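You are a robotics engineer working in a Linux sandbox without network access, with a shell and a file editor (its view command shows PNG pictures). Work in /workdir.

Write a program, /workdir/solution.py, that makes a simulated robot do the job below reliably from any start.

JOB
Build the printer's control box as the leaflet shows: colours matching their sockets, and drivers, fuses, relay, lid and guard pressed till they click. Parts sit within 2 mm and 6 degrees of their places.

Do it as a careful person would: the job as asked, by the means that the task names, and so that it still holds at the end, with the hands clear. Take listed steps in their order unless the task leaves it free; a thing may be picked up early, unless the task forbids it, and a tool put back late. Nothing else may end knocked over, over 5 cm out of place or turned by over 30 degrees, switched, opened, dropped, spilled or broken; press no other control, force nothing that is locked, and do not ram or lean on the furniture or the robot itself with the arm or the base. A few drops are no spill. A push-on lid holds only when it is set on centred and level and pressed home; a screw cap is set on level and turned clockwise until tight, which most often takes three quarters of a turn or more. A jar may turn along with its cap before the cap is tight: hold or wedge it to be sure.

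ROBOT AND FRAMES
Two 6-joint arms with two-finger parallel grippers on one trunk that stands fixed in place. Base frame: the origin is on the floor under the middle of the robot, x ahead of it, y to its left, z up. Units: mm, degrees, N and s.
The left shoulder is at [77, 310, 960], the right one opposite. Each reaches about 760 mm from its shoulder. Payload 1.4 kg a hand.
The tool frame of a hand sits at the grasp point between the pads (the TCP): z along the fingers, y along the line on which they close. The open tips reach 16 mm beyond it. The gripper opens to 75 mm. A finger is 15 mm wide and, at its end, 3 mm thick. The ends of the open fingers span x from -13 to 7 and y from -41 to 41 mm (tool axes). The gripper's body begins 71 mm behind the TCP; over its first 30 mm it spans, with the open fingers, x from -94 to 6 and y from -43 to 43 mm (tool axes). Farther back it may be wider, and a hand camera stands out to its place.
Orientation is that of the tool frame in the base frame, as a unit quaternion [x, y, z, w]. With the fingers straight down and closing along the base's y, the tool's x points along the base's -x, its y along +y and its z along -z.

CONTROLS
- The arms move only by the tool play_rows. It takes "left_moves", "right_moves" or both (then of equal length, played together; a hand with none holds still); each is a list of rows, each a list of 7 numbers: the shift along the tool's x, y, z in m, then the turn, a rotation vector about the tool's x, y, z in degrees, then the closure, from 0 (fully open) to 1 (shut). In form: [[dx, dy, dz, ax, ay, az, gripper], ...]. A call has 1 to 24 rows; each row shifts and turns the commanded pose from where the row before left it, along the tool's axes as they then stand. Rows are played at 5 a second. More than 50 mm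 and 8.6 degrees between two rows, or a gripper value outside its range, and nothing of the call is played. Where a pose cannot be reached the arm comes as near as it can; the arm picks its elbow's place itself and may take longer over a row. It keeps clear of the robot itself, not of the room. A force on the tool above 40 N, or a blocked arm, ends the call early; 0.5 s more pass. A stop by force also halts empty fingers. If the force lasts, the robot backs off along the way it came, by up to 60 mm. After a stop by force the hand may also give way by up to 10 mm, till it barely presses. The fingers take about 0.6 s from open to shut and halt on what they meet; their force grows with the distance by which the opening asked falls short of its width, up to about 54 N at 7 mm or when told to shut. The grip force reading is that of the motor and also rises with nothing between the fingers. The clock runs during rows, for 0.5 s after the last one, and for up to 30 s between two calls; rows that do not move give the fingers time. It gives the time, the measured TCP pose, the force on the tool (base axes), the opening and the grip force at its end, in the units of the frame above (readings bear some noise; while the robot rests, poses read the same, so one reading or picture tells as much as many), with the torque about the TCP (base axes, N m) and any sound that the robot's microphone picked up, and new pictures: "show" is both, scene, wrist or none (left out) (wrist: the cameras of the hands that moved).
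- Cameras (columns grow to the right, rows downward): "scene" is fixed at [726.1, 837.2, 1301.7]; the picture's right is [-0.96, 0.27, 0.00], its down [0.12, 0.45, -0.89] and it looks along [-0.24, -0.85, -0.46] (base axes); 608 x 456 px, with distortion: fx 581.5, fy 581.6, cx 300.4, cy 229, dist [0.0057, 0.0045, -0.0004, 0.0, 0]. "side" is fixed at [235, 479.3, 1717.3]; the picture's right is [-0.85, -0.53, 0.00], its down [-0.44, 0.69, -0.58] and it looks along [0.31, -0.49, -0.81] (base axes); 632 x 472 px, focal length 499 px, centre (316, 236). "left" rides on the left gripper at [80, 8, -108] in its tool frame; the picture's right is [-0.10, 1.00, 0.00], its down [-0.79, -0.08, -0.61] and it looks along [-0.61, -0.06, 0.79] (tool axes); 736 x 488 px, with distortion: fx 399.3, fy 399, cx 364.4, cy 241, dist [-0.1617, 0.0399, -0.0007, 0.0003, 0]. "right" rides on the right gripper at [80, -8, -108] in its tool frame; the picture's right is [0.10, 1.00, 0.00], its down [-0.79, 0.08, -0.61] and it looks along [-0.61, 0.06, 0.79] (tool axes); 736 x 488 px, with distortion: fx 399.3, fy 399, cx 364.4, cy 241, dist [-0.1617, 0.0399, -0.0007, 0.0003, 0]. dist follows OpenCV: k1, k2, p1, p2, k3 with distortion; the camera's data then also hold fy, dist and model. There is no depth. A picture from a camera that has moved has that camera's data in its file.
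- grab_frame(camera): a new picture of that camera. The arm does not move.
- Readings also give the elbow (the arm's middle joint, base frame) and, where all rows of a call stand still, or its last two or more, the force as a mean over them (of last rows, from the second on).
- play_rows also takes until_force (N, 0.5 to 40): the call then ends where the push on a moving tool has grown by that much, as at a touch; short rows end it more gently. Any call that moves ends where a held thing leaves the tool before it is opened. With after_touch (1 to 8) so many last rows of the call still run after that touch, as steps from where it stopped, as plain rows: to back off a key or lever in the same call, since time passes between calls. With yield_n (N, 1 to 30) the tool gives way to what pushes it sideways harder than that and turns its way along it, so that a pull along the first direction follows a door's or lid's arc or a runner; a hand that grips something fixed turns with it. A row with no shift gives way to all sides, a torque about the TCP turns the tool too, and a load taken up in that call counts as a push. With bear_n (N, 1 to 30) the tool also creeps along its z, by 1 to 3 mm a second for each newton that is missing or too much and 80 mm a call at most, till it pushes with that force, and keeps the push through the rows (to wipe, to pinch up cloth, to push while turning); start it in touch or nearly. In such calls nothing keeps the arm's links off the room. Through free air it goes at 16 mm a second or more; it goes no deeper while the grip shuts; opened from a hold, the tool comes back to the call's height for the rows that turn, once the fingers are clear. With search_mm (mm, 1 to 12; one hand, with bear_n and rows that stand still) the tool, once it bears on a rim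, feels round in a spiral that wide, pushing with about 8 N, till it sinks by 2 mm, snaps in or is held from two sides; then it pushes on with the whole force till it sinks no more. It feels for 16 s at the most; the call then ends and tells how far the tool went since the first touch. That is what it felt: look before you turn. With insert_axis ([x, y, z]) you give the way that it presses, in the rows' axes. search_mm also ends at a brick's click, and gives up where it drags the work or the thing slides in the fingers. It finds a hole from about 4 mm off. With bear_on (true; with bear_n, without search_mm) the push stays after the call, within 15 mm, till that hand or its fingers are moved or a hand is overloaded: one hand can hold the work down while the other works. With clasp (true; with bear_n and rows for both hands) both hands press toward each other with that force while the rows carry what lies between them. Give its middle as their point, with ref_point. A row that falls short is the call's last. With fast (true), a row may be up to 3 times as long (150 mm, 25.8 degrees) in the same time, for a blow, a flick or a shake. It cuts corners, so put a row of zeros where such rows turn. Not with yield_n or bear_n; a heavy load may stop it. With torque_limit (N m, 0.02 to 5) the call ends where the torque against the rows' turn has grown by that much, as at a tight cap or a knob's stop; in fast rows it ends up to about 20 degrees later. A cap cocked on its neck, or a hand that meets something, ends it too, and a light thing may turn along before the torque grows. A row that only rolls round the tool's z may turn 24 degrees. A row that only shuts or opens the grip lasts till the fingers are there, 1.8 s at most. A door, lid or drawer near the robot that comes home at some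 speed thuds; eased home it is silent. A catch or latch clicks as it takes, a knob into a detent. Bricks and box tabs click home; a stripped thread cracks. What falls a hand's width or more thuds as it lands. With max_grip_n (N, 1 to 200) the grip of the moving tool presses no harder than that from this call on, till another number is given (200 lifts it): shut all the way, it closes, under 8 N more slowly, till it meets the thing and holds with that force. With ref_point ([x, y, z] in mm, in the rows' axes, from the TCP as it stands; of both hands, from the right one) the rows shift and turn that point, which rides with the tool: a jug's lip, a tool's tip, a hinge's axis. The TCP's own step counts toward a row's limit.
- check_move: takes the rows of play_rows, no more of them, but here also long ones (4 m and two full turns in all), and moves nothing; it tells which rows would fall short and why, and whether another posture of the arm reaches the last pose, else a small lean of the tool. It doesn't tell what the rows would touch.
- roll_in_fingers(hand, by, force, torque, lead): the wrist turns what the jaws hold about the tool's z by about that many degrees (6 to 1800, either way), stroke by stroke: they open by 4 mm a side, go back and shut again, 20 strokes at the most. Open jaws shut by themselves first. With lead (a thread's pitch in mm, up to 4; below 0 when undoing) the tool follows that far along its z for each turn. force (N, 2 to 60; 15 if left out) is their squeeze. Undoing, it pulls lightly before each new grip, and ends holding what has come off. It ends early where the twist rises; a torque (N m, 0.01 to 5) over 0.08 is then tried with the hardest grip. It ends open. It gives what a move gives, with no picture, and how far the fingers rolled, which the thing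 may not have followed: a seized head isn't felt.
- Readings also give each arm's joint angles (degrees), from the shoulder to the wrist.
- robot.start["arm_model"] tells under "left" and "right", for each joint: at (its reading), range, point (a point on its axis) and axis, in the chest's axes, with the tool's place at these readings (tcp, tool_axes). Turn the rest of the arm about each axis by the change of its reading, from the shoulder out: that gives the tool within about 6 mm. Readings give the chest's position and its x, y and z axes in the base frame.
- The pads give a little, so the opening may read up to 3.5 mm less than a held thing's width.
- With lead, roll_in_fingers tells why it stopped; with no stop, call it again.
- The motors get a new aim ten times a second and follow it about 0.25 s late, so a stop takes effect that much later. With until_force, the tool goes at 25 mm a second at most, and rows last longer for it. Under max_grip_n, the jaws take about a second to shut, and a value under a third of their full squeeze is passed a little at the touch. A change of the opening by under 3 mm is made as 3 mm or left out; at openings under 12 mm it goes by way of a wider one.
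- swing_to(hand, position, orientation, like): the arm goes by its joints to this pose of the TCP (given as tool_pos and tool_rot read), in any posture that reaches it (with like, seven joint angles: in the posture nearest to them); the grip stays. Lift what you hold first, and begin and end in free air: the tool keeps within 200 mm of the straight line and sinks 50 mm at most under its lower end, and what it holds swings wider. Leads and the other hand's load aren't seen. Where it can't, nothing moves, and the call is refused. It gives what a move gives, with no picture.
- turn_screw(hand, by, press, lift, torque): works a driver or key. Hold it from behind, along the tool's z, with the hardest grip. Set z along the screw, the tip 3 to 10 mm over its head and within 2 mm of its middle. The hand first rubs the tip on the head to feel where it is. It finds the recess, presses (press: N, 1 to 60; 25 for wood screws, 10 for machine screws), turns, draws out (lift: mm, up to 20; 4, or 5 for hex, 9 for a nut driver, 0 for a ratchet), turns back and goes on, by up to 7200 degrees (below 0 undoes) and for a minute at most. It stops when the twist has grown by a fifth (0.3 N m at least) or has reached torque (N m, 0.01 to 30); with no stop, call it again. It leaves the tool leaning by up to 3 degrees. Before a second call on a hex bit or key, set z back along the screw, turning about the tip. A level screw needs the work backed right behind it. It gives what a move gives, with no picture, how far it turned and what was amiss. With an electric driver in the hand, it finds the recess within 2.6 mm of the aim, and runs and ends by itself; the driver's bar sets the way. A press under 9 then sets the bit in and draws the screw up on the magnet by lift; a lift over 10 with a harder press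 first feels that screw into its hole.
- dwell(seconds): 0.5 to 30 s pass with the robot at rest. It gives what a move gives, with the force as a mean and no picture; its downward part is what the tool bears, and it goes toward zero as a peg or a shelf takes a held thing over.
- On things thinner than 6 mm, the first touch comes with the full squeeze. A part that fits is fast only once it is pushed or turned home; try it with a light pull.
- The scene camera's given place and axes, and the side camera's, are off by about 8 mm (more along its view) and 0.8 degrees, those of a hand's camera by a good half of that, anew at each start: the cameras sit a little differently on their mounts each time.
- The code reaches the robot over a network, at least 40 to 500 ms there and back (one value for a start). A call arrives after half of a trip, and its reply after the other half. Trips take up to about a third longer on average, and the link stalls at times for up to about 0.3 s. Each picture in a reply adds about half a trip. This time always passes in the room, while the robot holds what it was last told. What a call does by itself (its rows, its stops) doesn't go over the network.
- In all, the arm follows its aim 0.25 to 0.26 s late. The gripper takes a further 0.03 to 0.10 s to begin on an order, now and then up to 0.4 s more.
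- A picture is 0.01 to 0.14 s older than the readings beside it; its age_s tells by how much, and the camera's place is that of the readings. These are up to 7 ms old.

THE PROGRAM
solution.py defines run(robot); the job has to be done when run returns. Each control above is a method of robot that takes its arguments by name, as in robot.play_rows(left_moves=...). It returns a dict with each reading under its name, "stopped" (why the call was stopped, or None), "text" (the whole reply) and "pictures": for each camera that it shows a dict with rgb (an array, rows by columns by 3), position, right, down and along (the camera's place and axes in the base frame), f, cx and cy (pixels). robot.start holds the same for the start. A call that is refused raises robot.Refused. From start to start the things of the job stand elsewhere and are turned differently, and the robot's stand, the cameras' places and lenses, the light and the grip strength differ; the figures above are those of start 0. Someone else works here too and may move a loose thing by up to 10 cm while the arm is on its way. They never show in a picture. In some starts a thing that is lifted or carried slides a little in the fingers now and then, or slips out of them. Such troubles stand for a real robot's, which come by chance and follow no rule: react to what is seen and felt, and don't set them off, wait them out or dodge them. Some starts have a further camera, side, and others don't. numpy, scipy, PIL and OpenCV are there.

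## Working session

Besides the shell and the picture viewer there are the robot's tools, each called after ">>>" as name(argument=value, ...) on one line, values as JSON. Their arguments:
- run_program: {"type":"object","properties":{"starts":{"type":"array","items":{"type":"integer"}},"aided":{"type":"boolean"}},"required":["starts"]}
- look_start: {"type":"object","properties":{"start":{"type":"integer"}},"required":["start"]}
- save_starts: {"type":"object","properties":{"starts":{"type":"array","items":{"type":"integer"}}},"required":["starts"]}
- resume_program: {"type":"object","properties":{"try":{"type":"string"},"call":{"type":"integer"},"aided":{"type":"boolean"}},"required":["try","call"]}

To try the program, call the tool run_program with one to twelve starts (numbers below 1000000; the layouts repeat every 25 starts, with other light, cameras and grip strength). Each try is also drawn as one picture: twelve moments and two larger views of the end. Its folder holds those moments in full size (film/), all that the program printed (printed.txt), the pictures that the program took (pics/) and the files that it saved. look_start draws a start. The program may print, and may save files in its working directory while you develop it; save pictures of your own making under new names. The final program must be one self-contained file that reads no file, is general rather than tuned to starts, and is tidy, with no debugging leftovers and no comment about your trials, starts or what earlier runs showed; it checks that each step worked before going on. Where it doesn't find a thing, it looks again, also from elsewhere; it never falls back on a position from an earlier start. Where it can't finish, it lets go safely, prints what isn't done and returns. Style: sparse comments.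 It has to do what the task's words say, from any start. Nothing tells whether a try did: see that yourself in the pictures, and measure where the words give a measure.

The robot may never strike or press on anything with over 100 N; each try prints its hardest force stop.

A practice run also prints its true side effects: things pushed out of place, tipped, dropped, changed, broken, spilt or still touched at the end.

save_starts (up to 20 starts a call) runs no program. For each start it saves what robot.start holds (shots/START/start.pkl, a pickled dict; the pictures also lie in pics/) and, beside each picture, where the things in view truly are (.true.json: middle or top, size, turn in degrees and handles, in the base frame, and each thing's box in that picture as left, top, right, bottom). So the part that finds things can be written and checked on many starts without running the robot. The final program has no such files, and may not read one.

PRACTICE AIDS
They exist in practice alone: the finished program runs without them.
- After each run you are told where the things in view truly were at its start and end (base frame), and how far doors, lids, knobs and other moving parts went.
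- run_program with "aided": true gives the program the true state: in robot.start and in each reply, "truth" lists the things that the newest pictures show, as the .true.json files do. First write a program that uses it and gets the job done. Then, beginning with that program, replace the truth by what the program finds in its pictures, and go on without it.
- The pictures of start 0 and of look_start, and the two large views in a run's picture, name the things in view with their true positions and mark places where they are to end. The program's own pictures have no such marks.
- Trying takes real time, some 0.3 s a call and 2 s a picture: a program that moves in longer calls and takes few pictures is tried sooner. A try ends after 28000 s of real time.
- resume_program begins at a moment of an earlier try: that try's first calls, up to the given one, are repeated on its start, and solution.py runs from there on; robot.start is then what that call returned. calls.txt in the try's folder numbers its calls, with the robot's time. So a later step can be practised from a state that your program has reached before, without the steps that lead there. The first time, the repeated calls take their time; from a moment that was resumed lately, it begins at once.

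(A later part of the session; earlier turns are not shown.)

```bash
cd /workdir && python build.py && awk 'length>120' solution.py && cp solution.py dev/final_c.py && md5sum solution.py && cat src/g_job.py
```

```text
e6efc2185e57ed7a2d81177442150d4d  solution.py
# ---------------------------------------------------------------- the job

HAND, SPREADS = hand_points()
SQUARE = (0, 90, 180, 270)
TIP = np.array([0., 0, 16])
GIVE = .12  # mm that an arm sinks by its readings, but not in truth, for a newton
RELEASE = 6  # by how much the fingers open to leave a part
STATIONS = [np.array([x, y, TABLE]) for x, ys in ((440, (280, 30, -230, -450)), (570, (-480, -220, 40, 300)),
                                                  (360, (280, 0, -300)), (450, (500, -600))) for y in ys]


class Hopeless(Exception):
    pass


class Missing(Trouble):
    def __init__(self, thing, why='is not where it was'):
        super().__init__('the %s %s' % (thing.name, why))
        self.thing = thing


def hold(point, yaw, tilt):
    R = aim(yaw, tilt)
    return pose(np.asarray(point, float) - R @ PINCH, R)


def grips(middle, across_x, across_y, heights, offsets=(0,)):
    """Grips on a block. Across each axis it has a width and a cost, or None; the first height is the best."""
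    return [(flat(*middle, z, yaw) @ pose((offset, 0, 0)), way[0], way[1] + 3 * abs(offset) + 6 * k)
            for yaw, way in zip(SQUARE, 2 * [across_y, across_x]) if way
            for k, z in enumerate(heights) for offset in offsets]


def tilt_of(T):
    return np.degrees(np.arctan2(-T[..., 2, 0], -T[..., 2, 2]))


def outline(model):
    """Points all round a model's lower side."""
    ring = model.corners[ConvexHull(model.corners[:, :2]).vertices]
    P = np.vstack([np.linspace(a, b, 2 + int(np.linalg.norm(b - a) / 8)) for a, b in zip(ring, np.roll(ring, 1, 0))])
    return np.vstack([P * [1, 1, 0], P * [.5, .5, 0], model.corners])


class Plan:
    """An arm, its tool's pose in the part's frame, the width that it grips, its opening and where the part goes."""

    def __init__(self, arm, grasp, width, opening, place):
        self.arm, self.grasp, self.width, self.opening, self.place = arm, grasp, width, opening, place


class Job:
    def __init__(self, robot):
        self.robot = robot
        self.left, self.right = self.arms = [Arm(robot, 'left'), Arm(robot, 'right')]
        walls = [(flat(x, s * 46.5, 16, yaw), 3, abs(x) / 5)
                 for x in range(-48, 49, 16) for s in (1, -1) for yaw in (0, 180)]
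        walls += [(flat(s * 60.4, y, 16, yaw), 3, 3 + abs(y) / 5)
                  for y in (-17, 0, 20) for s in (1, -1) for yaw in (90, 270)]
        self.case = Thing('case', case_model(), BLUE, 1, walls, .5)
        self.board = Thing('board', board_model(), GREEN, 1, grips((2, -9), (20, 0), (13, 8), [17]), .48)
        self.board.goes_on(self.case, flat(0, -.1, 11.85), 6.5, False)
        ways = grips((0, 0), (12, 0), None, [17.7]) + grips((0, 0), (15.2, 25), (20.3, 25), [11])
        model = driver_model()
        self.drivers = [Thing('driver %d' % k, model, BLUE, 1, ways, .5, 4) for k in (1, 2, 3, 4)]
        # A push outside the pegs tips the board till its corner meets the floor; the last two sockets lie that far out.
        for driver, socket, share in zip(self.drivers, DRIVER_SOCKETS, (0, 0, .5, 1)):
            driver.goes_on(self.board, flat(*socket, 3.1), 7.2)
            driver.lean = twist(share * np.r_[.2, .8, 0, np.radians([-8.2, 2.7, 0])])
        ways = grips((0, 0), (6.3, 0), (19, 25), [16.5])
        self.fuses = [Thing(name, fuse_model(colour), colour, 2, ways, .61, 4.5)
                      for name, colour in zip(FUSE_SOCKETS, (RED, YELLOW))]
        for fuse in self.fuses:
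            fuse.goes_on(self.board, flat(*FUSE_SOCKETS[fuse.name], 2.5), 7.7)
            fuse.span, fuse.spare = 0, -.3
        ways = grips((0, 0), (15.2, 0), (19, 6), [18, 14.5], (0, 3, -3))
        ways += [(pose((0, 0, 11.25), spin(0, side)), 22.5, 30) for side in (90, -90)]
        self.relay = Thing('relay', relay_model(), BLUE, 2, ways, .48, 9)
        self.relay.goes_on(self.board, flat(*RELAY_SOCKET, 2.6), 7.6)
        self.lid = Thing('lid', lid_model(), ORANGE, 2, grips((0, 0), (52, 0), (52, 25), [36]))
        self.lid.goes_on(self.case, flat(0, 0, 17), 5)
        self.lid.span = 42
        self.fan = Thing('fan', fan_model(), None, 4, grips((0, 0), (40, 0), (40, 0), [7.3]), .47, 3.5)
        self.fan.goes_on(self.lid, flat(0, 0, 38.9), 16.5, False)
        self.guard = Thing('guard', guard_model(), None, 4, grips((0, 0), (40, 0), (40, 0), [7]), .6, 3.5)
        self.guard.goes_on(self.lid, flat(0, 0, 48.9), 6.5)
        self.trays = [Thing('tray', tray_model(), SLATE, 2) for _ in range(2)]
        self.todo = [self.board, *self.drivers, *self.fuses, self.relay, self.lid, self.fan, self.guard]
        self.world = World(self.arms, [self.case, *self.todo, *self.trays])
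        self.finder = Finder(self.world, self.trays)
        self.parked, self.busy, self.holders, self.attempt, self.failed = set(), self.left, [], None, []

    # -- getting about

    def terrain(self, without=()):
        return Terrain(self.world, self.trays, without)

    def load(self, arm):
        return next((t for t in self.world.things if t.parent is arm), None)

    def in_hand(self, part):
        return inv(part.parent.tool()) @ self.world.where(part)

    def underside(self, arm):
        """Points under a hand and what it holds, in the tool's frame."""
        part = self.load(arm)
        return np.vstack([HAND + SPREADS * arm.width] + ([xf(self.in_hand(part), outline(part.model))] if part else []))

    def park(self, arm):
        if arm not in self.parked:
            side = np.sign(arm.kin.base[1])
            self.cross(arm, hold((270, side * 400, 950), side * 20, 0))
            self.parked.add(arm)

    def travel(self, arm, goal, **options):
        self.park(self.right if arm is self.left else self.left)
        if arm in self.parked:
            arm.sync(arm.cmd)
        self.parked.discard(arm)
        self.busy = arm
        self.cross(arm, goal, **options)

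    def cross(self, arm, goal, **options):
        """Go up, across at the lowest level that is clear, and down."""
        terrain, start = self.terrain(), arm.tool()
        points = np.vstack([self.underside(arm), HAND + SPREADS * 75 * (1 - options.get('closure', arm.closure))])
        for level in min(start[2, 3], goal[2, 3]) + np.arange(0, 200, 8):
            A, B = (raised(T, max(0, level - T[2, 3])) for T in (start, goal))
            up, down = arm.line(start, A), arm.line(B, goal)
            qs = np.linspace(up[-1], down[0], 50)
            if terrain.room(arm.kin.tool(qs + self.world.error(arm, qs)), points).min() > 15:
                break
        arm.glide(np.vstack([up, qs, down]), **options)

    # -- searching

    def landmarks(self, arm, but=()):
        eye = self.world.locate(arm)[0][:3, 3]
        return [t for t in self.world.things if t not in but and t.T is not None and t.parent is None
                and np.linalg.norm(self.world.where(t)[:3, 3] - eye) < 230 + 2.5 * t.model.half.max()]

    def scan(self, point, distance, turn):
        """Look at a point past the fingertips with the best placed hand; returns that arm, or None."""
        for arm in sorted(self.arms, key=lambda a: abs(a.kin.base[1] - point[1]) + 1000 * bool(self.load(a))):
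            radial = np.degrees(np.arctan2(*(point - arm.kin.base)[1::-1]))
            for tilt, more in ((5, 0), (-5, 0), (12, 0), (-15, 0), (20, 0), (28, 10), (35, 40)):
                R = aim(radial + turn, tilt)
                goal = pose(point - R @ (arm.mount[:3, 3] + (distance + more) * unit(np.array([-.4, 0, 1]))), R)
                if arm.kin.slack(arm.solve(goal)) > 2:
                    self.travel(arm, goal, show=True, closure=arm.closure * bool(self.load(arm)))
                    arm.look(also=self.landmarks(arm))
                    return arm
        return None

    def inspect(self, thing, point):
        """Look closely, and from other sides, till it is clear whether and how the thing lies at a point."""
        failures = evidence = 0
        for distance, turn in ((235, 0), (195, 0), (195, 40), (195, -40)):
            arm = self.scan(point, distance + .6 * thing.model.half.max(), turn)
            if arm is None:
                continue
            if thing.T is None:
                spots = [p for p in self.finder.spots(arm, arm.last, thing) if np.linalg.norm(p - point) < 50]
                if not spots:
                    return
                point = min(spots, key=lambda p: np.linalg.norm(p - point))
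            else:
                point = xf(thing.T, thing.model.centre)
            before, lead = thing.T, self.finder.identify(arm, arm.last, thing, point)
            if lead is None:
                failures, evidence = failures + 1, 0
            else:
                evidence = lead + evidence * (before is not None and apart(thing, before, thing.T) < 30)
            if failures == 2 or evidence > 12:
                return

    def search(self, near=None):
        """Look over the table, first about a point, till every thing is found."""
        things = sorted(self.world.things, key=lambda t: (t in self.trays, t.model.half.max() < 30, t is self.case))
        for turn, self.finder.lenience in ((0, 0), (30, .04), (-30, .08)):
            points = STATIONS[:] if near is None else [near, *sorted(STATIONS, key=lambda p: np.linalg.norm(p - near))]
            tried = []
            while points and (wanted := [t for t in things if t.T is None]):
                point = points.pop(0)
                arm = self.scan(point, 360, turn)
                if arm is None:
                    continue
                for tray in [t for t in wanted if t in self.trays][:1]:
                    if self.finder.find_tray(arm, arm.last, tray) and abs(tray.T[0, 3] - 20 - point[0]) > 20:
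                        points.insert(0, tray.T[:3, 3] - [20, 0, 0])
                leads = [(t, p) for t in wanted if t not in self.trays for p in self.finder.spots(arm, arm.last, t)]
                for thing, spot in leads:
                    taken = any((np.abs(xf(inv(t.T), spot) - t.model.centre) < t.model.half + 10).all()
                                for t in wanted if t.T is not None and t not in self.trays)
                    again = any(model is thing.model and np.linalg.norm(spot - p) < 15 for model, p in tried)
                    unlikely = not turn and thing not in (self.case, self.relay) and (spot[:2] > (640, 530)).any()
                    if thing.T is None and not (taken or again or unlikely):
                        tried.append((thing.model, spot))
                        self.inspect(thing, spot)
        if any(t.T is None for t in things):
            raise Hopeless('not found: ' + ', '.join(t.name for t in things if t.T is None))

    # -- planning

    def strain(self, arm, T):
        """What it costs to work with the tool at these poses; infinite beyond the reach."""
        q = arm.solve(T)
        slack = arm.kin.slack(q)
        tilt = tilt_of(T)
        cost = np.abs(tilt - 6) / 2 + np.maximum(14 - slack, 0) * 1.5 + np.interp(q[..., 2], (0, 52, 58), (90, 3.6, 0))
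        cost += 1.5 * np.maximum(np.abs(tilt - 6) - 42, 0) + np.maximum(np.abs(q[..., 0]) - 50, 0)
        for bad in self.failed:
            off = np.linalg.norm((T - bad)[..., :3, :], axis=-2)
            cost = cost + 12 * ((off[..., 3] < 20) & (off[..., :3].max(-1) < .3))
        askew = np.abs(T[..., 2, 1])
        cost += 300 * np.maximum(askew - .2, 0)
        return np.where((slack > 3) & (askew < .35) & (T[..., 2, 2] < -.5), cost, np.inf)

    def grasps(self, arm, part):
        """The ways in which the arm can take a part, or holds it: tool poses in its frame, widths, openings, costs."""
        if part.parent is arm:
            return (np.array([a]) for a in (inv(self.in_hand(part)), part.plan.width, part.plan.opening, 0))
        tilts = np.arange(-180, 180, 3)
        grasps = np.concatenate([frame @ hold((0, 0, 0), 0, tilts) for frame, _, _ in part.grips])
        widths, costs = np.repeat([g[1:] for g in part.grips], len(tilts), 0).T
        tools, terrain = self.world.where(part) @ grasps, self.terrain()
        costs = costs + self.strain(arm, tools)
        grasps, tools, widths, costs = (a[np.isfinite(costs)] for a in (grasps, tools, widths, costs))
        rooms = [terrain.room(tools, HAND + SPREADS * (widths + gap)[:, None, None]) for gap in (6, 9, 12, 17)]
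        narrow = np.min(rooms[2:], 0) < np.minimum(np.min(rooms[:2], 0) - 1, 1)
        room = np.where(narrow, np.min(rooms[:2], 0), np.min(rooms[2:], 0))
        lift = np.clip(2.6 - room, 0, part.lift)
        grasps[:, :3, 3] += lift[:, None] * self.world.where(part)[2, :3]
        hidden = self.terrain([part]).room(tools, np.linspace(arm.mount[:3, 3], PINCH, 24)[:-2]) < 0
        costs += 3 * lift + 6 * np.maximum(2.6 - room - lift, 0) + 40 * hidden + 15 * narrow
        return (a[room + lift > .8] for a in (grasps, widths, widths + np.where(narrow, 9, 17), costs))

    def plan(self, part, places, costs=0, tilts=(-58, 58)):
        """The cheapest way to take a part and bring it to one of these places, or None."""
        terrain, held, best = self.terrain([part]), part.parent in self.arms, (np.inf, None)
        costs = np.broadcast_to(costs, len(places))
        for arm in [part.parent] if held else self.arms:
            grasps, widths, openings, extra = self.grasps(arm, part)
            x, y, z = np.einsum('pi,gij->jgp', places[:, 2, :3], grasps[:, :3, :3])
            tilt = np.degrees(np.arctan2(-x, -z))
            g, p = np.nonzero((np.abs(y) < (.19 if held else .06)) & (tilts[0] < tilt) & (tilt < tilts[1]))
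            bound = extra[g] + costs[p] + np.abs(tilt[g, p] - 6) / 2
            for k in np.array_split(np.argsort(bound), len(bound) // 1000 + 1):
                if not len(k) or bound[k[0]] >= best[0]:
                    break
                tools = places[p[k]] @ grasps[g[k]]
                total = extra[g[k]] + costs[p[k]] + self.strain(arm, tools)
                i = np.flatnonzero(total < best[0])
                hands = HAND + SPREADS * (widths[g[k[i]], None, None] + RELEASE)
                i = i[terrain.room(tools[i], hands) > 2 - 3 * held]
                if len(i):
                    j = k[i[total[i].argmin()]]
                    best = total[i].min(), Plan(arm, grasps[g[j]], widths[g[j]], openings[g[j]], places[p[j]])
        return best[1]

    def seats(self, part):
        return self.world.where(part.base) @ part.seat @ part.symmetries @ part.lean

    def least_tilt(self, arm, places, point, yaws):
        """For each place of the case, the least tilt at which the arm reaches a point of it."""
        tilts = np.arange(0, 41, 2)
        q = arm.solve(places[:, None, None] @ hold(point, np.array(yaws)[:, None], tilts))
        return np.where((arm.kin.slack(q) > 10) & (q[..., 2] > 50), tilts, 60).min((1, 2))

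    def awkwardness(self, places):
        """How badly the arms have to stretch or twist to fill the case at these places."""
< truncated lines 273-386 >
...k face of the holder shows under a lifted fuse rather than where it stood."""
        def light(T):
            T = inv(self.world.locate(fuse.parent)[0]) @ T
            eye = inv(T)[:2, 3]
            face = np.c_[eye / np.abs(eye / HOLDER).max() + disc(0, 0, 1.8), np.full(12, 3)]
            return np.median(fuse.parent.last.colours(fuse.parent.last.pixel(xf(T, face))).mean(1))

        upright = stood[2, 2] > .95 and stood[2, 3] < TRAY + 5
        return upright and light(self.world.where(fuse)) < .7 * light(stood)

    def check_hold(self, part, landmarks=()):
        """Look how a part sits in the fingers; it may have slid or dropped."""
        arm = part.parent
        self.world.unsettle(part, .06)
        if arm.look(part, also=landmarks)[0] is False or arm.width < part.plan.width - 3.5:
            raise Missing(part)

    def let_go(self, part, opening, onto=None):
        arm = part.parent
        arm.open_to(opening)
        self.world.attach(part, onto)
        arm.rise(40, show=True)

    def set_down(self, part):
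        """Put a held part on the table or a tray, and see where it comes to rest."""
        arm, place = part.parent, part.plan.place
        self.attempt = place @ inv(self.in_hand(part))
        self.travel(arm, raised(self.attempt, 20), show=True)
        self.check_hold(part, self.landmarks(arm))
        goal = raised(place, 6) @ inv(self.in_hand(part))
        arm.move(goal, speed=8)
        arm.creep(goal, xf(self.in_hand(part), part.model.centre), (2.5, 2.5, 2), (1.5, 1.5, 3), tries=8)
        arm.sink((self.world.where(part) - place)[2, 3] + 1.5)
        arm.relax()
        self.let_go(part, part.plan.opening)
        self.finder.settle(part, part.T, (self.finder.floor(part.T[:3, 3]), 0))
        if not arm.look(part)[0]:
            raise Missing(part)

    def gap(self, part, seat):
        """Where the part is, seen from its seat."""
        return inv(self.world.where(part.base) @ seat) @ self.world.where(part)

    def aside(self, part, seat, offset):
        return np.linalg.norm(self.gap(part, seat)[:2, 3] - part.lean[:2, 3] / 2 - offset)

    def in_socket(self, part):
        return part.base is self.board and np.linalg.norm(self.gap(part, part.seat)[:3, 3]) < part.depth + 5

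    def entry(self, part, seat):
        """How far the highest of its feet has gone in."""
        return part.depth - xf(self.gap(part, seat), part.model.feet)[:, 2].max()

    def line_up(self, part, seat, offset):
        """Bring a held part just over its seat."""
        arm, world = part.parent, self.world
        touch, degrees = part.depth + angle(part.lean) / 6, (.8, .8, min(.6, 15 / part.model.half[0]))

        def goal(height):
            place = world.where(part.base) @ seat @ pose((*offset, 0)) @ part.lean
            return raised(place, touch + height) @ inv(self.in_hand(part))

        def check(may_hide=True):
            self.check_hold(part)
            world.unsettle(part.base, .03)
            seen = world.track(arm, arm.last, part.base)
            if part is self.lid and not may_hide:
                seen = world.track(arm, arm.last, self.board) or seen
            elif part.base is self.board and (not seen or tilt_of(arm.tool()) > 40):
                seen = world.track(arm, arm.last, self.case) or seen
            if not (seen or may_hide and seen is None):
                raise Missing(part.base)

        if np.linalg.norm(self.gap(part, seat)[:3, 3]) > touch + 20:
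            if part.model.half[0] > 30:
                # A broad part hides its seat, so the first look is from beside it.
                terrain, points = self.terrain(), self.underside(arm)
                peeks = [goal(height) @ pose((0, side * 1.3 * part.model.half[0], 0))
                         for height in (40, 70) for side in (1, -1)]
                self.travel(arm, min(peeks, key=lambda T: (terrain.room(T, points) < 12, arm.solve(T)[2] < 40,
                                                           np.linalg.norm((T - arm.tool())[:3, 3]))), show=True)
                check(False)
            self.travel(arm, goal(25), show=True)
            check(part.model.half[0] > 30)
        arm.move(goal(9), speed=12, show=True)
        check()
        for _ in range(5):
            there = arm.creep(goal(-1.2), self.in_hand(part)[:3, 3], (.5, .35, 2.5), degrees, 6.2)
            before = self.gap(part, seat)
            if before[2, 3] < touch + 1:
                if self.aside(part, seat, offset) < 1.1 or before[2, 3] < part.depth - 2.5:
                    break
                arm.rise(7)
            check()
            if there and np.abs((before - self.gap(part, seat))[:2, 3]).max() < .35:
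                break

    def push_home(self, part, seat, offset):
        """Lower and press a part that is lined up. False if it only rests on the rim."""
        arm, world, point = part.parent, self.world, self.in_hand(part)[:3, 3]
        arm.clicked = False
        arm.sink(self.gap(part, seat)[2, 3] - part.depth + 1)
        if self.aside(part, seat, offset) > 1.9 and self.gap(part, seat)[2, 3] > part.depth - 2.5:
            return False
        heights = []
        for force in (3, 7, 11, 15, 18, 21, 24, 27) if part.clicks else (1.5, 2.5, 3, 4, 4, 4, 5, 5):
            pressing = arm.press(force, point, -(world.where(part.base) @ seat @ part.lean)[:3, 2])
            heights.append(self.gap(part, seat)[2, 3] + GIVE * force)
            astray = force < 8 and self.aside(part, seat, offset) > 5
            if not pressing or astray or (arm.clicked if part.clicks else heights[-1] < 1 and force > 2):
                break
        arm.relax()
        world.strain(arm, force / 2)
        world.unsettle(part, .3)
        world.unsettle(part.base, .3)
        if arm.clicked or not part.clicks:
            return arm.clicked or heights[-1] < max(part.depth - 3.5, heights[0] - 2.2)
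        world.unsettle(part, 1)
        self.check_hold(part)
        world.track(arm, arm.last, part.base)
        return self.entry(part, seat) > 2.2 and self.aside(part, seat, (0, 0)) < 3

    def lift_off(self, part, seat):
        """Raise a part off the rim. If the board comes up with it, it was in: both go back, and the answer is False."""
        arm, board, start = part.parent, self.board, self.gap(part, seat)
        arm.rise(6, show=True)
        if part.base is not board:
            return True
        self.world.loosen(board, (.5, .5, 4), (4, 4, .5))
        arm.look(self.case, board)
        lifted = ((board.T - board.seat) @ seat)[2, 3] > 3
        self.world.put(board, board.seat, .5, .4, self.case)
        if lifted:
            square = self.world.where(board) @ seat @ pose(start[:3, 3]) @ part.lean
            arm.move(square @ inv(self.in_hand(part)), speed=6)
            self.push_home(part, seat, self.gap(part, seat)[:2, 3])
        return not lifted

    def thumb(self, arm, part, seat, turn):
        """Press a part along its own axis with the fingertips; if it is cocked, on its higher side."""
        world, gap = self.world, self.gap(part, seat)
        most = np.minimum(.45 * part.model.half[:2], 5)
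        height = max(P[:, 2].max() for P, _, _ in part.model.solids if np.ptp(P[:, 1]) > 9)
        top = xf(world.where(part), (*part.grips[0][0][:2, 3] + np.clip(35 * gap[2, :2], -most, most), height))
        goal = pose(top - turn @ TIP, turn)
        arm.move(raised(goal, 6), speed=10, closure=1 - part.span / 75)
        arm.creep(goal, TIP, (.8, .6, 2), (2, 2, 3), 4)
        arm.sink(xf(arm.tool(), TIP)[2] - top[2] + 1)
        for force in (4, 10, 16, 21, 25, 28) if part.clicks else (2, 4):
            if not arm.press(force, TIP, -(world.where(part.base) @ seat @ part.lean @ gap)[:3, 2]) or arm.clicked:
                break
        arm.relax()
        world.unsettle(part.base, .5)
        arm.rise(30)
        arm.open_to(part.plan.opening + 15, show=True)

    def is_home(self, arm, part, seat):
        """Look at a part that has been let go on its seat."""
        if arm.clicked:
            self.world.put(part, seat, .3, .5, part.base)
        else:
            cocked = 10 if part.model.half.max() < 15 else 3
            self.world.put(part, raised(seat, 1), (.7, .7, 2), (cocked, cocked, 1), part.base)
        seen = arm.look(part.base, part)[1]
        gap = self.gap(part, seat)
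        return arm.clicked if part.clicks else seen and np.abs(gap[:3, 3]).max() < 1.5 and angle(gap) < 3

    def work_in(self, part, seat):
        """Push a held part into its seat; where it meets the rim, try again, also a little to each side."""
        if self.in_socket(part) and not self.lift_off(part, seat):
            return
        x, y = self.in_hand(part)[1, :2]
        for along, across in 2 * [(0, 0)] + [(1, 0), (-1, 0), (0, .7), (0, -.7), (2, 0), (-2, 0), (0, 0)]:
            offset = across * x - along * y, across * y + along * x
            self.line_up(part, seat, offset)
            if self.push_home(part, seat, offset) or not self.lift_off(part, seat):
                return
        raise Hopeless('the %s does not go in' % part.name)

    def insert(self, part):
        arm, world, self.attempt = part.parent, self.world, None
        seat = min(part.seat @ part.symmetries, key=lambda S: angle(inv(world.where(part.base) @ S) @ part.plan.place))
        self.work_in(part, seat)
        turn = arm.tool()[:3, :3]
        self.let_go(part, part.plan.width + RELEASE, part.base)
        self.finish(arm, part, seat, turn)

    def finish(self, arm, part, seat, turn):
        """See that a part is home, or press it there. One that stays out counts as loose, and is taken afresh."""
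        for presses in range(4):
            if self.is_home(arm, part, seat):
                return
            if presses == 3 or self.entry(part, seat) < 1:
                break
            self.thumb(arm, part, seat, turn)
        self.world.attach(part, None)
        self.world.unsettle(part, 1.1)
        # The guard's faces look alike, but it clicks only the right way up.
        part.face_down = part is self.guard and presses == 3
        raise Trouble('the %s does not go home' % part.name)

    def seating(self, part):
        """A plan to seat a part in one grip, or None. A fallen fuse cannot be stood up, so it goes in from the side."""
        return self.plan(part, self.seats(part), tilts=(-40, 58) if part in self.fuses else (-16, 38))

    def turn_over(self, part):
        """Bring a flat part to a tray, stand it on its edge there, then lay it on its other face."""
        try:
            for leans in ((), (90, 85, 95), (160, 145, 130)):
                self.shift(part, *self.rests(part, leans))
            part.T = part.T @ pose(2 * part.model.centre, spin(0, 180))
        finally:
            part.face_down = False

    def fetch(self, part):
        """Get a part into a grip with which it can be seated; stand it up or turn it first where need be."""
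        if part in self.fuses and self.world.where(part)[2, 2] < .9:
            part.model = fuse_model(part.colour, True)
        if part.face_down:
            self.turn_over(part)
        for _ in range(5):
            if plan := self.seating(part):
                return self.take(part, plan)
            self.shift(part, *self.rests(part))
        raise Hopeless('there is no way to bring the %s to its place' % part.name)

    def shift(self, part, places, costs):
        """Move a thing to the best of these places."""
        plan = self.plan(part, places, costs)
        if plan is None:
            raise Missing(part, 'cannot be moved from where it seems to be')
        self.take(part, plan)
        self.set_down(part)

    def place_case(self):
        """Bring the case to where both arms can work in it."""
        for _ in range(4):
            places = self.case_places()
            if not len(places):
                return
            costs = self.awkwardness(places)
            now = np.inf if self.case.parent else self.awkwardness(self.world.where(self.case)[None])[0]
            if now < costs.min() + 8:
                return
            self.shift(self.case, places[costs < now], 4 * costs[costs < now])

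    # -- the whole job

    def recover(self, trouble):
        """Get clear and forget what is not where it was; returns the point at which to look for it."""
        arm, world = self.busy, self.world
        if self.attempt is not None:
            self.failed.append(self.attempt)
        lost = world.bottom(trouble.thing) if isinstance(trouble, Missing) else self.load(arm)
        arm.move(raised(arm.tool(), max(0, TABLE + 90 - arm.tool()[2, 3])), speed=10)
        if lost is None:
            return None
        if lost.parent is arm and arm.width > 1.5:
            for much in (.3, 3):
                world.unsettle(lost, much)
                if arm.width > lost.plan.width - 3.5 and arm.look(lost)[0]:
                    return None
            self.give_up_hold(arm)
        point = np.r_[world.where(lost)[:2, 3], TABLE]
        lost.T = lost.parent = None
        return point

    def give_up_hold(self, arm):
        """Lower whatever the hand holds onto a free spot, by touch, and let it go."""
        part = self.load(arm)
        plan = self.plan(part, *self.rests(part))
        if plan:
            self.travel(arm, raised(plan.place, 20) @ inv(self.in_hand(part)))
        arm.touch_down()
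        self.let_go(part, part.plan.opening)

    def install(self, part):
        near = None
        for _ in range(8):
            try:
                self.search(near)
                if self.case.parent is None and self.case.T[2, 2] < .999:
                    self.finder.settle(self.case, self.case.T, (self.finder.floor(self.case.T[:3, 3]), 0))
                self.holders = self.holders or [fuse.T[:3, 3] for fuse in self.fuses]
                if part is self.board and part.parent is None:
                    self.place_case()
                self.fetch(part)
                return self.insert(part)
            except Trouble as trouble:
                print('Again with the %s: %s.' % (part.name, trouble))
                near = self.recover(trouble)
        raise Hopeless('too many mishaps with the ' + part.name)

    def build(self):
        for arm in self.arms:
            for _ in range(2):
                self.world.calibrate(arm, arm.view)
            arm.sync()
        while self.todo:
            self.install(self.todo[0])
            self.todo.pop(0)

    def withdraw(self):
        for arm in self.arms:
            if self.load(arm):
                self.give_up_hold(arm)
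        for arm in self.arms:
            self.park(arm)


def run(robot):
    job = Job(robot)
    for step in (job.build, job.withdraw):
        try:
            step()
        except Exception as trouble:
            print('Stopped: %s.' % trouble)
    print('Not done: ' + ', '.join(part.name for part in job.todo) if job.todo else 'The control box is built.')
```

```bash
cd /workdir && cat src/f_find.py src/c_parts.py
```

```text
# ---------------------------------------------------------------- finding things

def resting_turns(model, size=15):
    """Rotations at which a thing lies still: on its feet and, up to a size, on any broad face of its hull."""
    if model.half.max() > size:
        return [np.eye(3)]
    planes = np.unique(ConvexHull(model.corners).equations.round(3), axis=0)
    heights = planes[:, :3] @ model.centre + planes[:, 3]
    feet = model.centre - planes[:, :3] * heights[:, None]
    steady = (feet @ planes[:, :3].T + planes[:, 3] < .02).all(1)
    return [Rotation.align_vectors(-UP, n)[0].as_matrix() for n in planes[steady, :3]]


def apart(thing, A, B):
    """The angle between two poses of a thing, given its symmetry."""
    return min(angle(inv(A) @ B @ S) for S in thing.symmetries)


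class Finder:
    AREA = np.stack(np.mgrid[200:720, -720:680], -1).astype(np.float32)

    def __init__(self, world, trays):
        self.world, self.trays, self.lenience = world, trays, 0

    def floor(self, point, trays=None):
        """The height of the table or tray under a point."""
        on = any((np.abs(xf(inv(self.world.where(t)), point)[:2]) < t.model.half[:2]).all()
                 for t in trays or self.trays if t.T is not None)
        return TRAY if on else TABLE

    def ground(self, thing, point):
        """The height at which a thing lies about a point, and how uneven it is there; it may have fallen on others."""
        if thing.plan is None:
            return self.floor(point), 0
        radius = np.linalg.norm(thing.model.half[:2])
        around = point[:2] + np.vstack([disc(0, 0, share * radius, 16) for share in (.3, .7, 1.1)])
        heights = Terrain(self.world, self.trays, self.world.stack(thing), 0).under(around)
        return np.median(heights[:32]), np.ptp(heights) * (np.ptp(heights) > 2)

    @staticmethod
    def lay(model, point, R, floor):
        """The pose of a model that rests at this turn with its middle over the point."""
        low = ((model.corners - model.centre) @ R[2]).min()
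        return pose(np.r_[point[:2], floor - low] - R @ model.centre, R)

    def tipped(self, model, T, floor):
        """The pose in which a model comes to rest from T: on its nearest face."""
        normal = max((R[2] for R in resting_turns(model, 25)), key=lambda n: n @ T[2, :3])
        R = Rotation.align_vectors(UP, T[:3, :3] @ normal)[0].as_matrix() @ T[:3, :3]
        return self.lay(model, xf(T, model.centre), R, floor)

    def settle(self, thing, T, ground, mm=3, degrees=3):
        """Expect a thing to rest near T."""
        (floor, uneven), size = ground, thing.model.half.max()
        unsure = (3 if floor < TRAY and any(t.T is None for t in self.trays) else .4) + min(uneven / 2, 8)
        level = (2 if size < 15 else .3) + min(20 * uneven / size, 15)
        self.world.put(thing, self.tipped(thing.model, T, floor), (mm, mm, unsure), (level, level, degrees))

    def unhidden(self, arm, view, thing=None):
        """Which pixels show neither a hand nor a known thing; with a thing given, nor a known one of its colour."""
        mask, screens = np.ones_like(view.valid, np.uint8), self.world.screens(arm)
        up = self.world.locate(arm)[0][2, :3]
        solids = [(xf(T, P), colour, k < 2) for k, (model, T) in enumerate(screens) for P, colour, _ in model.solids]
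        for P, colour, hand in sorted(solids, key=lambda s: (s[2], (s[0] @ up).max())):
            if P[:, 2].min() > 10:
                shows = thing is not None and not hand and colour != (thing.colour or thing.model.solids[0][1])
                cv2.fillConvexPoly(mask, cv2.convexHull(np.int32(view.pixel(P))), int(shows))
        return cv2.erode(mask * view.valid, np.ones((9, 9), np.uint8))

    def from_above(self, arm, view, mask, z, step=1):
        """The picture laid out on a level plane: its points, their colours and which of them the mask shows."""
        points = np.insert(self.AREA[::step, ::step], 2, z, 2)
        P = xf(inv(self.world.locate(arm)[0]), points)
        uv = np.float32(view.pixel(P))
        shown = cv2.remap(mask, uv[..., 0], uv[..., 1], cv2.INTER_NEAREST) > 0
        return points, view.colours(uv), shown & (P[..., 2] > 20)

    def find_tray(self, arm, view, tray):
        """Look for a rectangle of the tray's size that is less yellow than the table."""
        points, colours, shown = self.from_above(arm, view.even, self.unhidden(arm, view), TABLE + 6, 2)
        tint = cv2.GaussianBlur(colours[..., 2], (0, 0), 1.5)
        slope = np.stack(np.gradient(tint))
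        size = np.linalg.norm(slope, axis=0)
        slope *= shown * size / (size ** 2 + 4) * (size < 25)
        for other in self.trays:
            if other.T is not None:
                slope *= (np.abs(xf(inv(self.world.where(other)), points)[..., :2]) > other.model.half[:2] + 15).any(-1)
        best = 0, None
        for yaw in np.arange(0, 180, 2.5):
            box = np.zeros((220, 220), np.float32)
            cv2.fillConvexPoly(box, np.int32(rect(0, 0, 165, 100) @ spin(2, yaw)[1::-1, :2].T + 110.5), 1)
            score = sum(cv2.filter2D(s, -1, k, borderType=cv2.BORDER_CONSTANT) for s, k in zip(slope, np.gradient(box)))
            if score.max() / 530 > best[0]:
                best = score.max() / 530, flat(*points.reshape(-1, 3)[score.argmax(), :2], TABLE, yaw)
        if best[0] > .45:
            self.world.put(tray, best[1], (8, 8, .3), (.2, .2, 2))
            if self.world.track(arm, view, tray, False):
                for thing in self.world.things:
                    if thing.T is not None and thing not in self.trays and self.floor(thing.T[:3, 3], [tray]) > TABLE:
                        self.world.level(thing, self.lay(thing.model, thing.T[:3, 3], thing.T[:3, :3], TRAY)[2, 3])
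                return True
            tray.T = None
        return False

    def spots(self, arm, view, thing):
        """Points on the table at which the picture may show the thing, the likeliest first."""
        top = max(self.world.stack(thing), key=lambda t: (t.colour == ORANGE, t.colour == GREEN, t is thing))
        fallen = thing.plan is not None and self.lenience > 0
        mask = self.unhidden(arm, view, top if fallen else None)
        points = self.blobs(arm, view, mask, top) if top.colour else self.patterns(arm, view, mask, top, fallen)
        if fallen:
            eye, terrain = self.world.locate(arm)[0][:3, 3], Terrain(self.world, self.trays, (), 0)
            lifts = np.arange(70., -1, -2)
            paths = [p + np.outer(lifts, eye - p) / (eye - p)[2] for p in points]
            points = [P[np.argmax((TRAY + lifts <= terrain.under(P)) | (lifts == 0))] for P in paths]
        front = min((self.world.where(t)[0, 3] - 150 for t in self.trays if t.T is not None), default=200)
        return [p for p in points if front < p[0] < 700 and abs(p[1]) < 680]

    def blobs(self, arm, view, mask, thing):
        """Patches of the thing's colour and size. A broad thing that runs into a duller ground is parted from it."""
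        C, half, found = self.world.locate(arm)[0], thing.model.half, []
        mask, vivid = mask * (likeness(view.soft, thing.colour) > .5), vividness(view.soft)
        for least in (0, .3, .38, .46, .54) if half.max() > 30 else (0,):
            mask = cv2.morphologyEx(mask * (vivid > least), cv2.MORPH_CLOSE, np.ones((5, 5), np.uint8))
            labels, stats, centres = cv2.connectedComponentsWithStats(mask)[1:]
            rays = view.ray(centres[1:])
            ranges = (C[2, 3] - TRAY - half[2]) / np.maximum(-rays @ C[2, :3], .05)
            shares = stats[1:, 4] * (ranges / view.f) ** 2 * rays[:, 2] ** 3 / (4 * np.sort(half)[1:].prod())
            found += [(s, p) for s, p in zip(shares, xf(C, rays * ranges[:, None])) if .12 < s < 1.7]
            mask = np.uint8(np.r_[0, shares] >= 1.7)[labels]
        return [point for _, point in sorted(found, key=lambda f: abs(np.log(f[0] / .7)))]

    def patterns(self, arm, view, mask, thing, fallen):
        """Matches of the thing's top; one that has fallen onto others looks larger."""
        model = thing.model
        points, colours, shown = self.from_above(arm, view, mask, TRAY - 1 + 2 * model.half[2])
        light, score = np.sqrt(np.maximum(colours.mean(2), 0)), 0
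        for n, yaw in itertools.product((24, 28, 32, 36) if fallen else (24,), range(0, 90, 15)):
            rays = unit(np.insert(np.mgrid[-n:n + 1, -n:n + 1].reshape(2, -1).T * 24 / n, 2, -2000, 1))
            pattern = model.hits(flat(0, 0, -2000 - 2 * model.half[2], yaw), rays, ())[3].mean(1).reshape(2 * n + 1, -1)
            pattern = cv2.GaussianBlur(np.sqrt(pattern, dtype=np.float32), (0, 0), 1)
            score = np.maximum(score, shown * np.pad(cv2.matchTemplate(light, pattern, cv2.TM_CCOEFF_NORMED), n))
        peaks = (score == cv2.dilate(score, np.ones((41, 41), np.uint8))) & (score > .58)
        return points[peaks][np.argsort(-score[peaks])][:3] - UP * model.half[2]

    def explain(self, arm, view, thing, point, ground):
        """Fits of a thing, with all that sits on it, at rest about a point; the best first, or none if that is poor."""
        world, stack = self.world, self.world.stack(thing)
        C, others = world.locate(arm)[0], world.screens(arm, stack)
        thing.T = np.eye(4)
        model = thing.model if len(stack) == 1 else Model(
            [(xf(world.where(t), P), colour, weight) for t in stack for P, colour, weight in t.model.solids], 2)
        radius = view.f * np.linalg.norm(model.half) / np.linalg.norm(point - C[:3, 3])
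        blur, step = 1 + int(radius / 50), 15 if radius < 40 else 10 if model.half[0] < 30 else 5
        turns = []
        for R, yaw in itertools.product(resting_turns(thing.model), np.arange(0, 360, step)):
            if all(apart(thing, pose(R=spin(2, yaw) @ R), pose(R=S)) > 2 for S in turns if thing.turns > 1):
                turns.append(spin(2, yaw) @ R)
        tries = [sweep(view, model, inv(C) @ self.lay(model, point, R, ground[0]), int(radius / 2) + 8, others, blur)
                 for R in turns]
        fits = []

        def weigh(guess, reaches=None):
            self.settle(thing, C @ guess, ground, 15, 10)
            T, _, S = world.relative(arm, thing)
            fit = (Fit(view, model, guess, T, np.linalg.inv(S), others, reaches) if reaches
                   else match(view, model, T, S, others))
            if fit and fit.seen:
                fit.colours, fit.start = agreement(view, model, fit.T, others), thing.T
                fit.merit = (fit.score - .3) * fit.seen + 60 * fit.colours - .5 * fit.surprise
                fits.append(fit)
                fits.sort(key=lambda f: -f.merit)

        for _, guess in sorted(tries, key=lambda t: -t[0])[:12]:
            weigh(guess, (5 * blur, 3 * blur, 4, 2.5, 1.5))
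        if radius > 60 and fits and .3 < fits[0].score < .6 and fits[0].colours > .5:
            for fit in fits[:6]:
                weigh(fit.T)
        if fits and thing.turns == 1:
            weigh(fits[0].T @ flat(0, 0, 0, 180), (2.5, 1.5))
        thing.T = None
        least, hues = (thing.least - self.lenience, .5) if len(stack) == 1 else (.41, .35)
        good = fits and fits[0].score >= least and fits[0].colours >= hues and fits[0].seen >= 2.5 * model.half.max()
        return fits if good else []

    def identify(self, arm, view, thing, point):
        """Put a thing where the picture shows it about a point, unless a missing look-alike fits better there.

        Returns by how much that pose leads other turns of it, or None if none fits.
        """
        ground = self.ground(thing, point)
        fits = self.explain(arm, view, thing, point, ground)
        if not fits:
            return None
        best = fits[0]
        rivals = {t.model: t for t in self.world.things if t.T is None and t.model is not thing.model
                  and t.colour == thing.colour and np.abs(t.model.half - thing.model.half).max() < 3}
        if any(f.merit > best.merit for t in rivals.values() for f in self.explain(arm, view, t, point, ground)):
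            return None
        self.settle(thing, best.start, ground, 15, 10)
        self.world.learn(arm, thing, best)
        return best.merit - max((f.merit for f in fits if apart(thing, f.T, best.T) > 30), default=0)
# ---------------------------------------------------------------- the parts, z up from their lowest point

PEGS = ((-49.5, -35.5), (49.5, -35.5), (-49.5, 35.5), (49.5, 4))
PINS = tuple(itertools.product((-16, 16), repeat=2))
DRIVER_SOCKETS = ((-36, 21), (-12, 21), (12, 21), (36, 21))
FUSE_SOCKETS = {'red fuse': (-38, -20), 'yellow fuse': (-20, -20)}
RELAY_SOCKET = (32, -20)
SOCKET_TOP = 9.1
HOLDER = (3.2, 11)  # half the width and length of a fuse's holder on the tray


def board_model():
    def strip(x, y, length, colour):
        return [prism(rect(x, y, 4.65, length), 1.6, SOCKET_TOP, colour, .5 if colour == BLACK else 1),
                mark(rect(x, y, 1.5, length - 3.1), SOCKET_TOP, DARK)]

    solids = [prism(rect(0, 0, 109.55, 81.6, 2), 0, 1.6, GREEN), prism(rect(2, -9, 20, 12.9), 1.6, 21.3, DARK, .5),
              prism(rect(2, -28, 12, 12), 1.6, 2.9, BLACK), prism(rect(50.8, -20, 6.7, 12), 1.6, 6.4, STEEL)]
    solids += [prism(disc(-50, y, 2.9), 1.6, 8.6, STEEL, .3) for y in (6, -4)]
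    for x, y in PEGS:
        solids += [mark(disc(x, y, 3.95), 1.6, GOLD), mark(disc(x, y, 2.3), 1.6, DARK, 2)]
    for x, y in DRIVER_SOCKETS:
        solids += strip(x - 6.35, y, 22, RED) + strip(x + 6.35, y, 22, BLACK)
    for (x, y), colour in zip(FUSE_SOCKETS.values(), (RED, YELLOW)):
        solids += strip(x, y, 18.5, colour)
    for dx in (-5, 5):
        solids += strip(RELAY_SOCKET[0] + dx, RELAY_SOCKET[1], 16.5, BLUE)
    return Model(solids, 2)


def case_model():
    solids, outer = [prism(rect(0, 0, 123.6, 95.7, .6), 2.7, 6.5, BLUE)], rect(0, 0, 123.8, 95.9, 3)
    for s in (1, -1):
        solids += [prism(s * outer[:6], 6.5, 22, BLUE), prism(rect(s * 60.4, 0, 3, 89.9), 6.5, 22, BLUE)]
    for x, y in PEGS:
        solids += [prism(disc(x, y, 3.9), 6.5, 11.2, BLUE), peg(x, y, 1.85, 11.2, 18.3, BLUE)]
    return Model(solids, 2)


def driver_model():
    solids = [prism(rect(0, 0, 15.2, 20.3), 8.6, 10.4, WHITE), mark(rect(-6.75, 0, 1.7, 19), 10.4, RED),
              prism(rect(0, 0, 11.95, 12.85), 10.4, 12.4, BLUE)]
    for x, colour in ((-6.35, RED), (6.35, BLACK)):
        solids += [prism(rect(x, 0, 2.5, 20.3), 6.15, 8.6, colour), prism(rect(x, 0, .1, 18.4), 0, 6.15, GREY, 0)]
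    return Model(solids + [prism(rect(x, 0, 1.15, 12.85), 12.4, 22.1, BLUE) for x in (-5.4, -1.8, 1.8, 5.4)], 1.2)


def fuse_model(colour, bare=False):
    """A fuse with its blades bare, or hidden in its holder."""
    body = [prism(rect(0, 0, 6.3, 18.75), 16.9, 19.5, colour), prism(rect(0, 0, 4.25, 18.75), 6.65, 16.9, colour)]
    if bare:
        return Model(body + [prism(rect(0, y, .6, 5.2), 0, 6.65, STEEL) for y in (-5, 5)], 1.2)
    return Model(body + [prism(rect(0, 0, .6, 14), 0, 6.65, BLACK, 0)], 1.2)


def relay_model():
    blades = [prism(rect(x, y, .8, 4), 0, 6.5, GREY) for x in (-5.1, 5.1) for y in (-4.1, 4.1)]
    return Model([prism(rect(0, 0, 15.15, 19), 6.5, 22.5, BLUE)] + blades, 1.2)


def lid_model():
    return Model([prism(rect(0, 0, 124, 96, 2.5), 5, 29, ORANGE), prism(rect(0, 0, 52, 52, 3.5), 29, 38.9, ORANGE),
                  prism(rect(0, 0, 117, 89), 0, 5, ORANGE, 0), mark(disc(0, 0, 18, 24), 38.9, RUST)]
                 + [peg(x, y, 1.4, 38.9, 55.5, STEEL) for x, y in PINS], 2)


def fan_model():
    return Model([prism(rect(0, 0, 40, 40, 2.6), .3, 10, BLACK), mark(disc(0, 0, 18.7, 24), 10, DARK, 1, .5),
                  mark(disc(0, 0, 7.6, 24), 10, (130, 130, 130), 2)]
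                 + [mark(disc(x, y, 1.8, 10), 10, DARK) for x, y in PINS], 1.6)


def guard_model():
    rings = ((18, SHADE), (12.5, WHITE), (10.5, SHADE), (5, WHITE))
    return Model([prism(rect(0, 0, 40, 40, 2.6), .3, 8.7, WHITE), mark(rect(0, 0, 38, 2), 8.7, WHITE, 5),
                  mark(rect(0, 0, 2, 38), 8.7, WHITE, 6)]
                 + [mark(disc(0, 0, r, 24), 8.7, colour, k + 1) for k, (r, colour) in enumerate(rings)]
                 + [mark(disc(x, y, 1.75, 10), 8.7, SHADE) for x, y in PINS], 1.6)


def tray_model():
    rims = [rect(0, s * 97.5, 330, 5) for s in (1, -1)] + [rect(s * 162.5, 0, 5, 190) for s in (1, -1)]
    model = Model([prism(rect(0, 0, 329, 199), 0, 4, SLATE, 0)] + [prism(rim, 0, 9, SLATE) for rim in rims], 4, True)
    model.weight *= (np.abs(model.P[:, :2]) > [164.9, 99.9]).any(1) & (np.abs(model.P[:, :2]) < [155, 90]).any(1)
    return model


def finger_solids(side, opening, pad):
    """One finger in the tool's frame, grown by pad."""
    def section(z, front, back, thick):
        across = [(front + pad, -pad), (front + pad, thick + pad), (back - pad, -pad), (back - pad, 2.8 + pad)]
        return [(x, side * (y + opening / 2), z) for x, y in across]

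    tip, kink = section(16 + pad, 5, -4.9, 2.8), section(-10.2, 4.5, -32.7, 7.9)
    root = section(-45, 4.5, -88, 22.4) + section(-32, 4.5, -60, 17) + (section(-64, 4.5, -88, 24) if pad else [])
    return [(np.array(P), BLACK, 0 if pad else 1) for P in (tip + kink, kink + root)]


def finger_outline(opening):
    model = Model(finger_solids(1, opening, 0) + finger_solids(-1, opening, 0), outline_only=True)
    model.weight *= (model.P[:, 2] > -4) | (model.P[:, 2] > -40) & (model.P[:, 0] > 3)
    return model


def hand_model(opening):
    return Model(finger_solids(1, opening, .7) + finger_solids(-1, opening, .7)
                 + [prism(rect(-43, 0, 102, opening + 70), -130, -57, BLACK, 0)])


def hand_points():
    """Points on the lower side of a hand, and the way that each goes as it opens."""
    edge = np.array([(4.5, 24, -45), (4.5, 8, -10), (5, 2.8, 16), (-5, 2.8, 16), (-32.7, 2.8, -10.2), (-60, 6, -27),
                     (-88, 24, -33)])
    edge = np.vstack([np.linspace(a, b, n) for a, b, n in zip(edge, edge[1:], (6, 8, 4, 12, 7, 5))])
    finger = np.vstack([edge, edge * [1, 0, 1]])
    body = np.mgrid[-94:8:7j, -55:55:7j, -57:-57:1j].reshape(3, -1).T
    camera = np.mgrid[-17:17:3j, -26:26:5j, -17:17:2j].reshape(3, -1).T @ spin(1, 37.6) + [80, 0, -108]
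    sides = np.repeat([.5, -.5, 0], [len(finger), len(finger), len(body) + len(camera)])
    return np.vstack([finger, finger * [1, -1, 1], body, camera]), np.outer(sides, [0, 1, 0])
```

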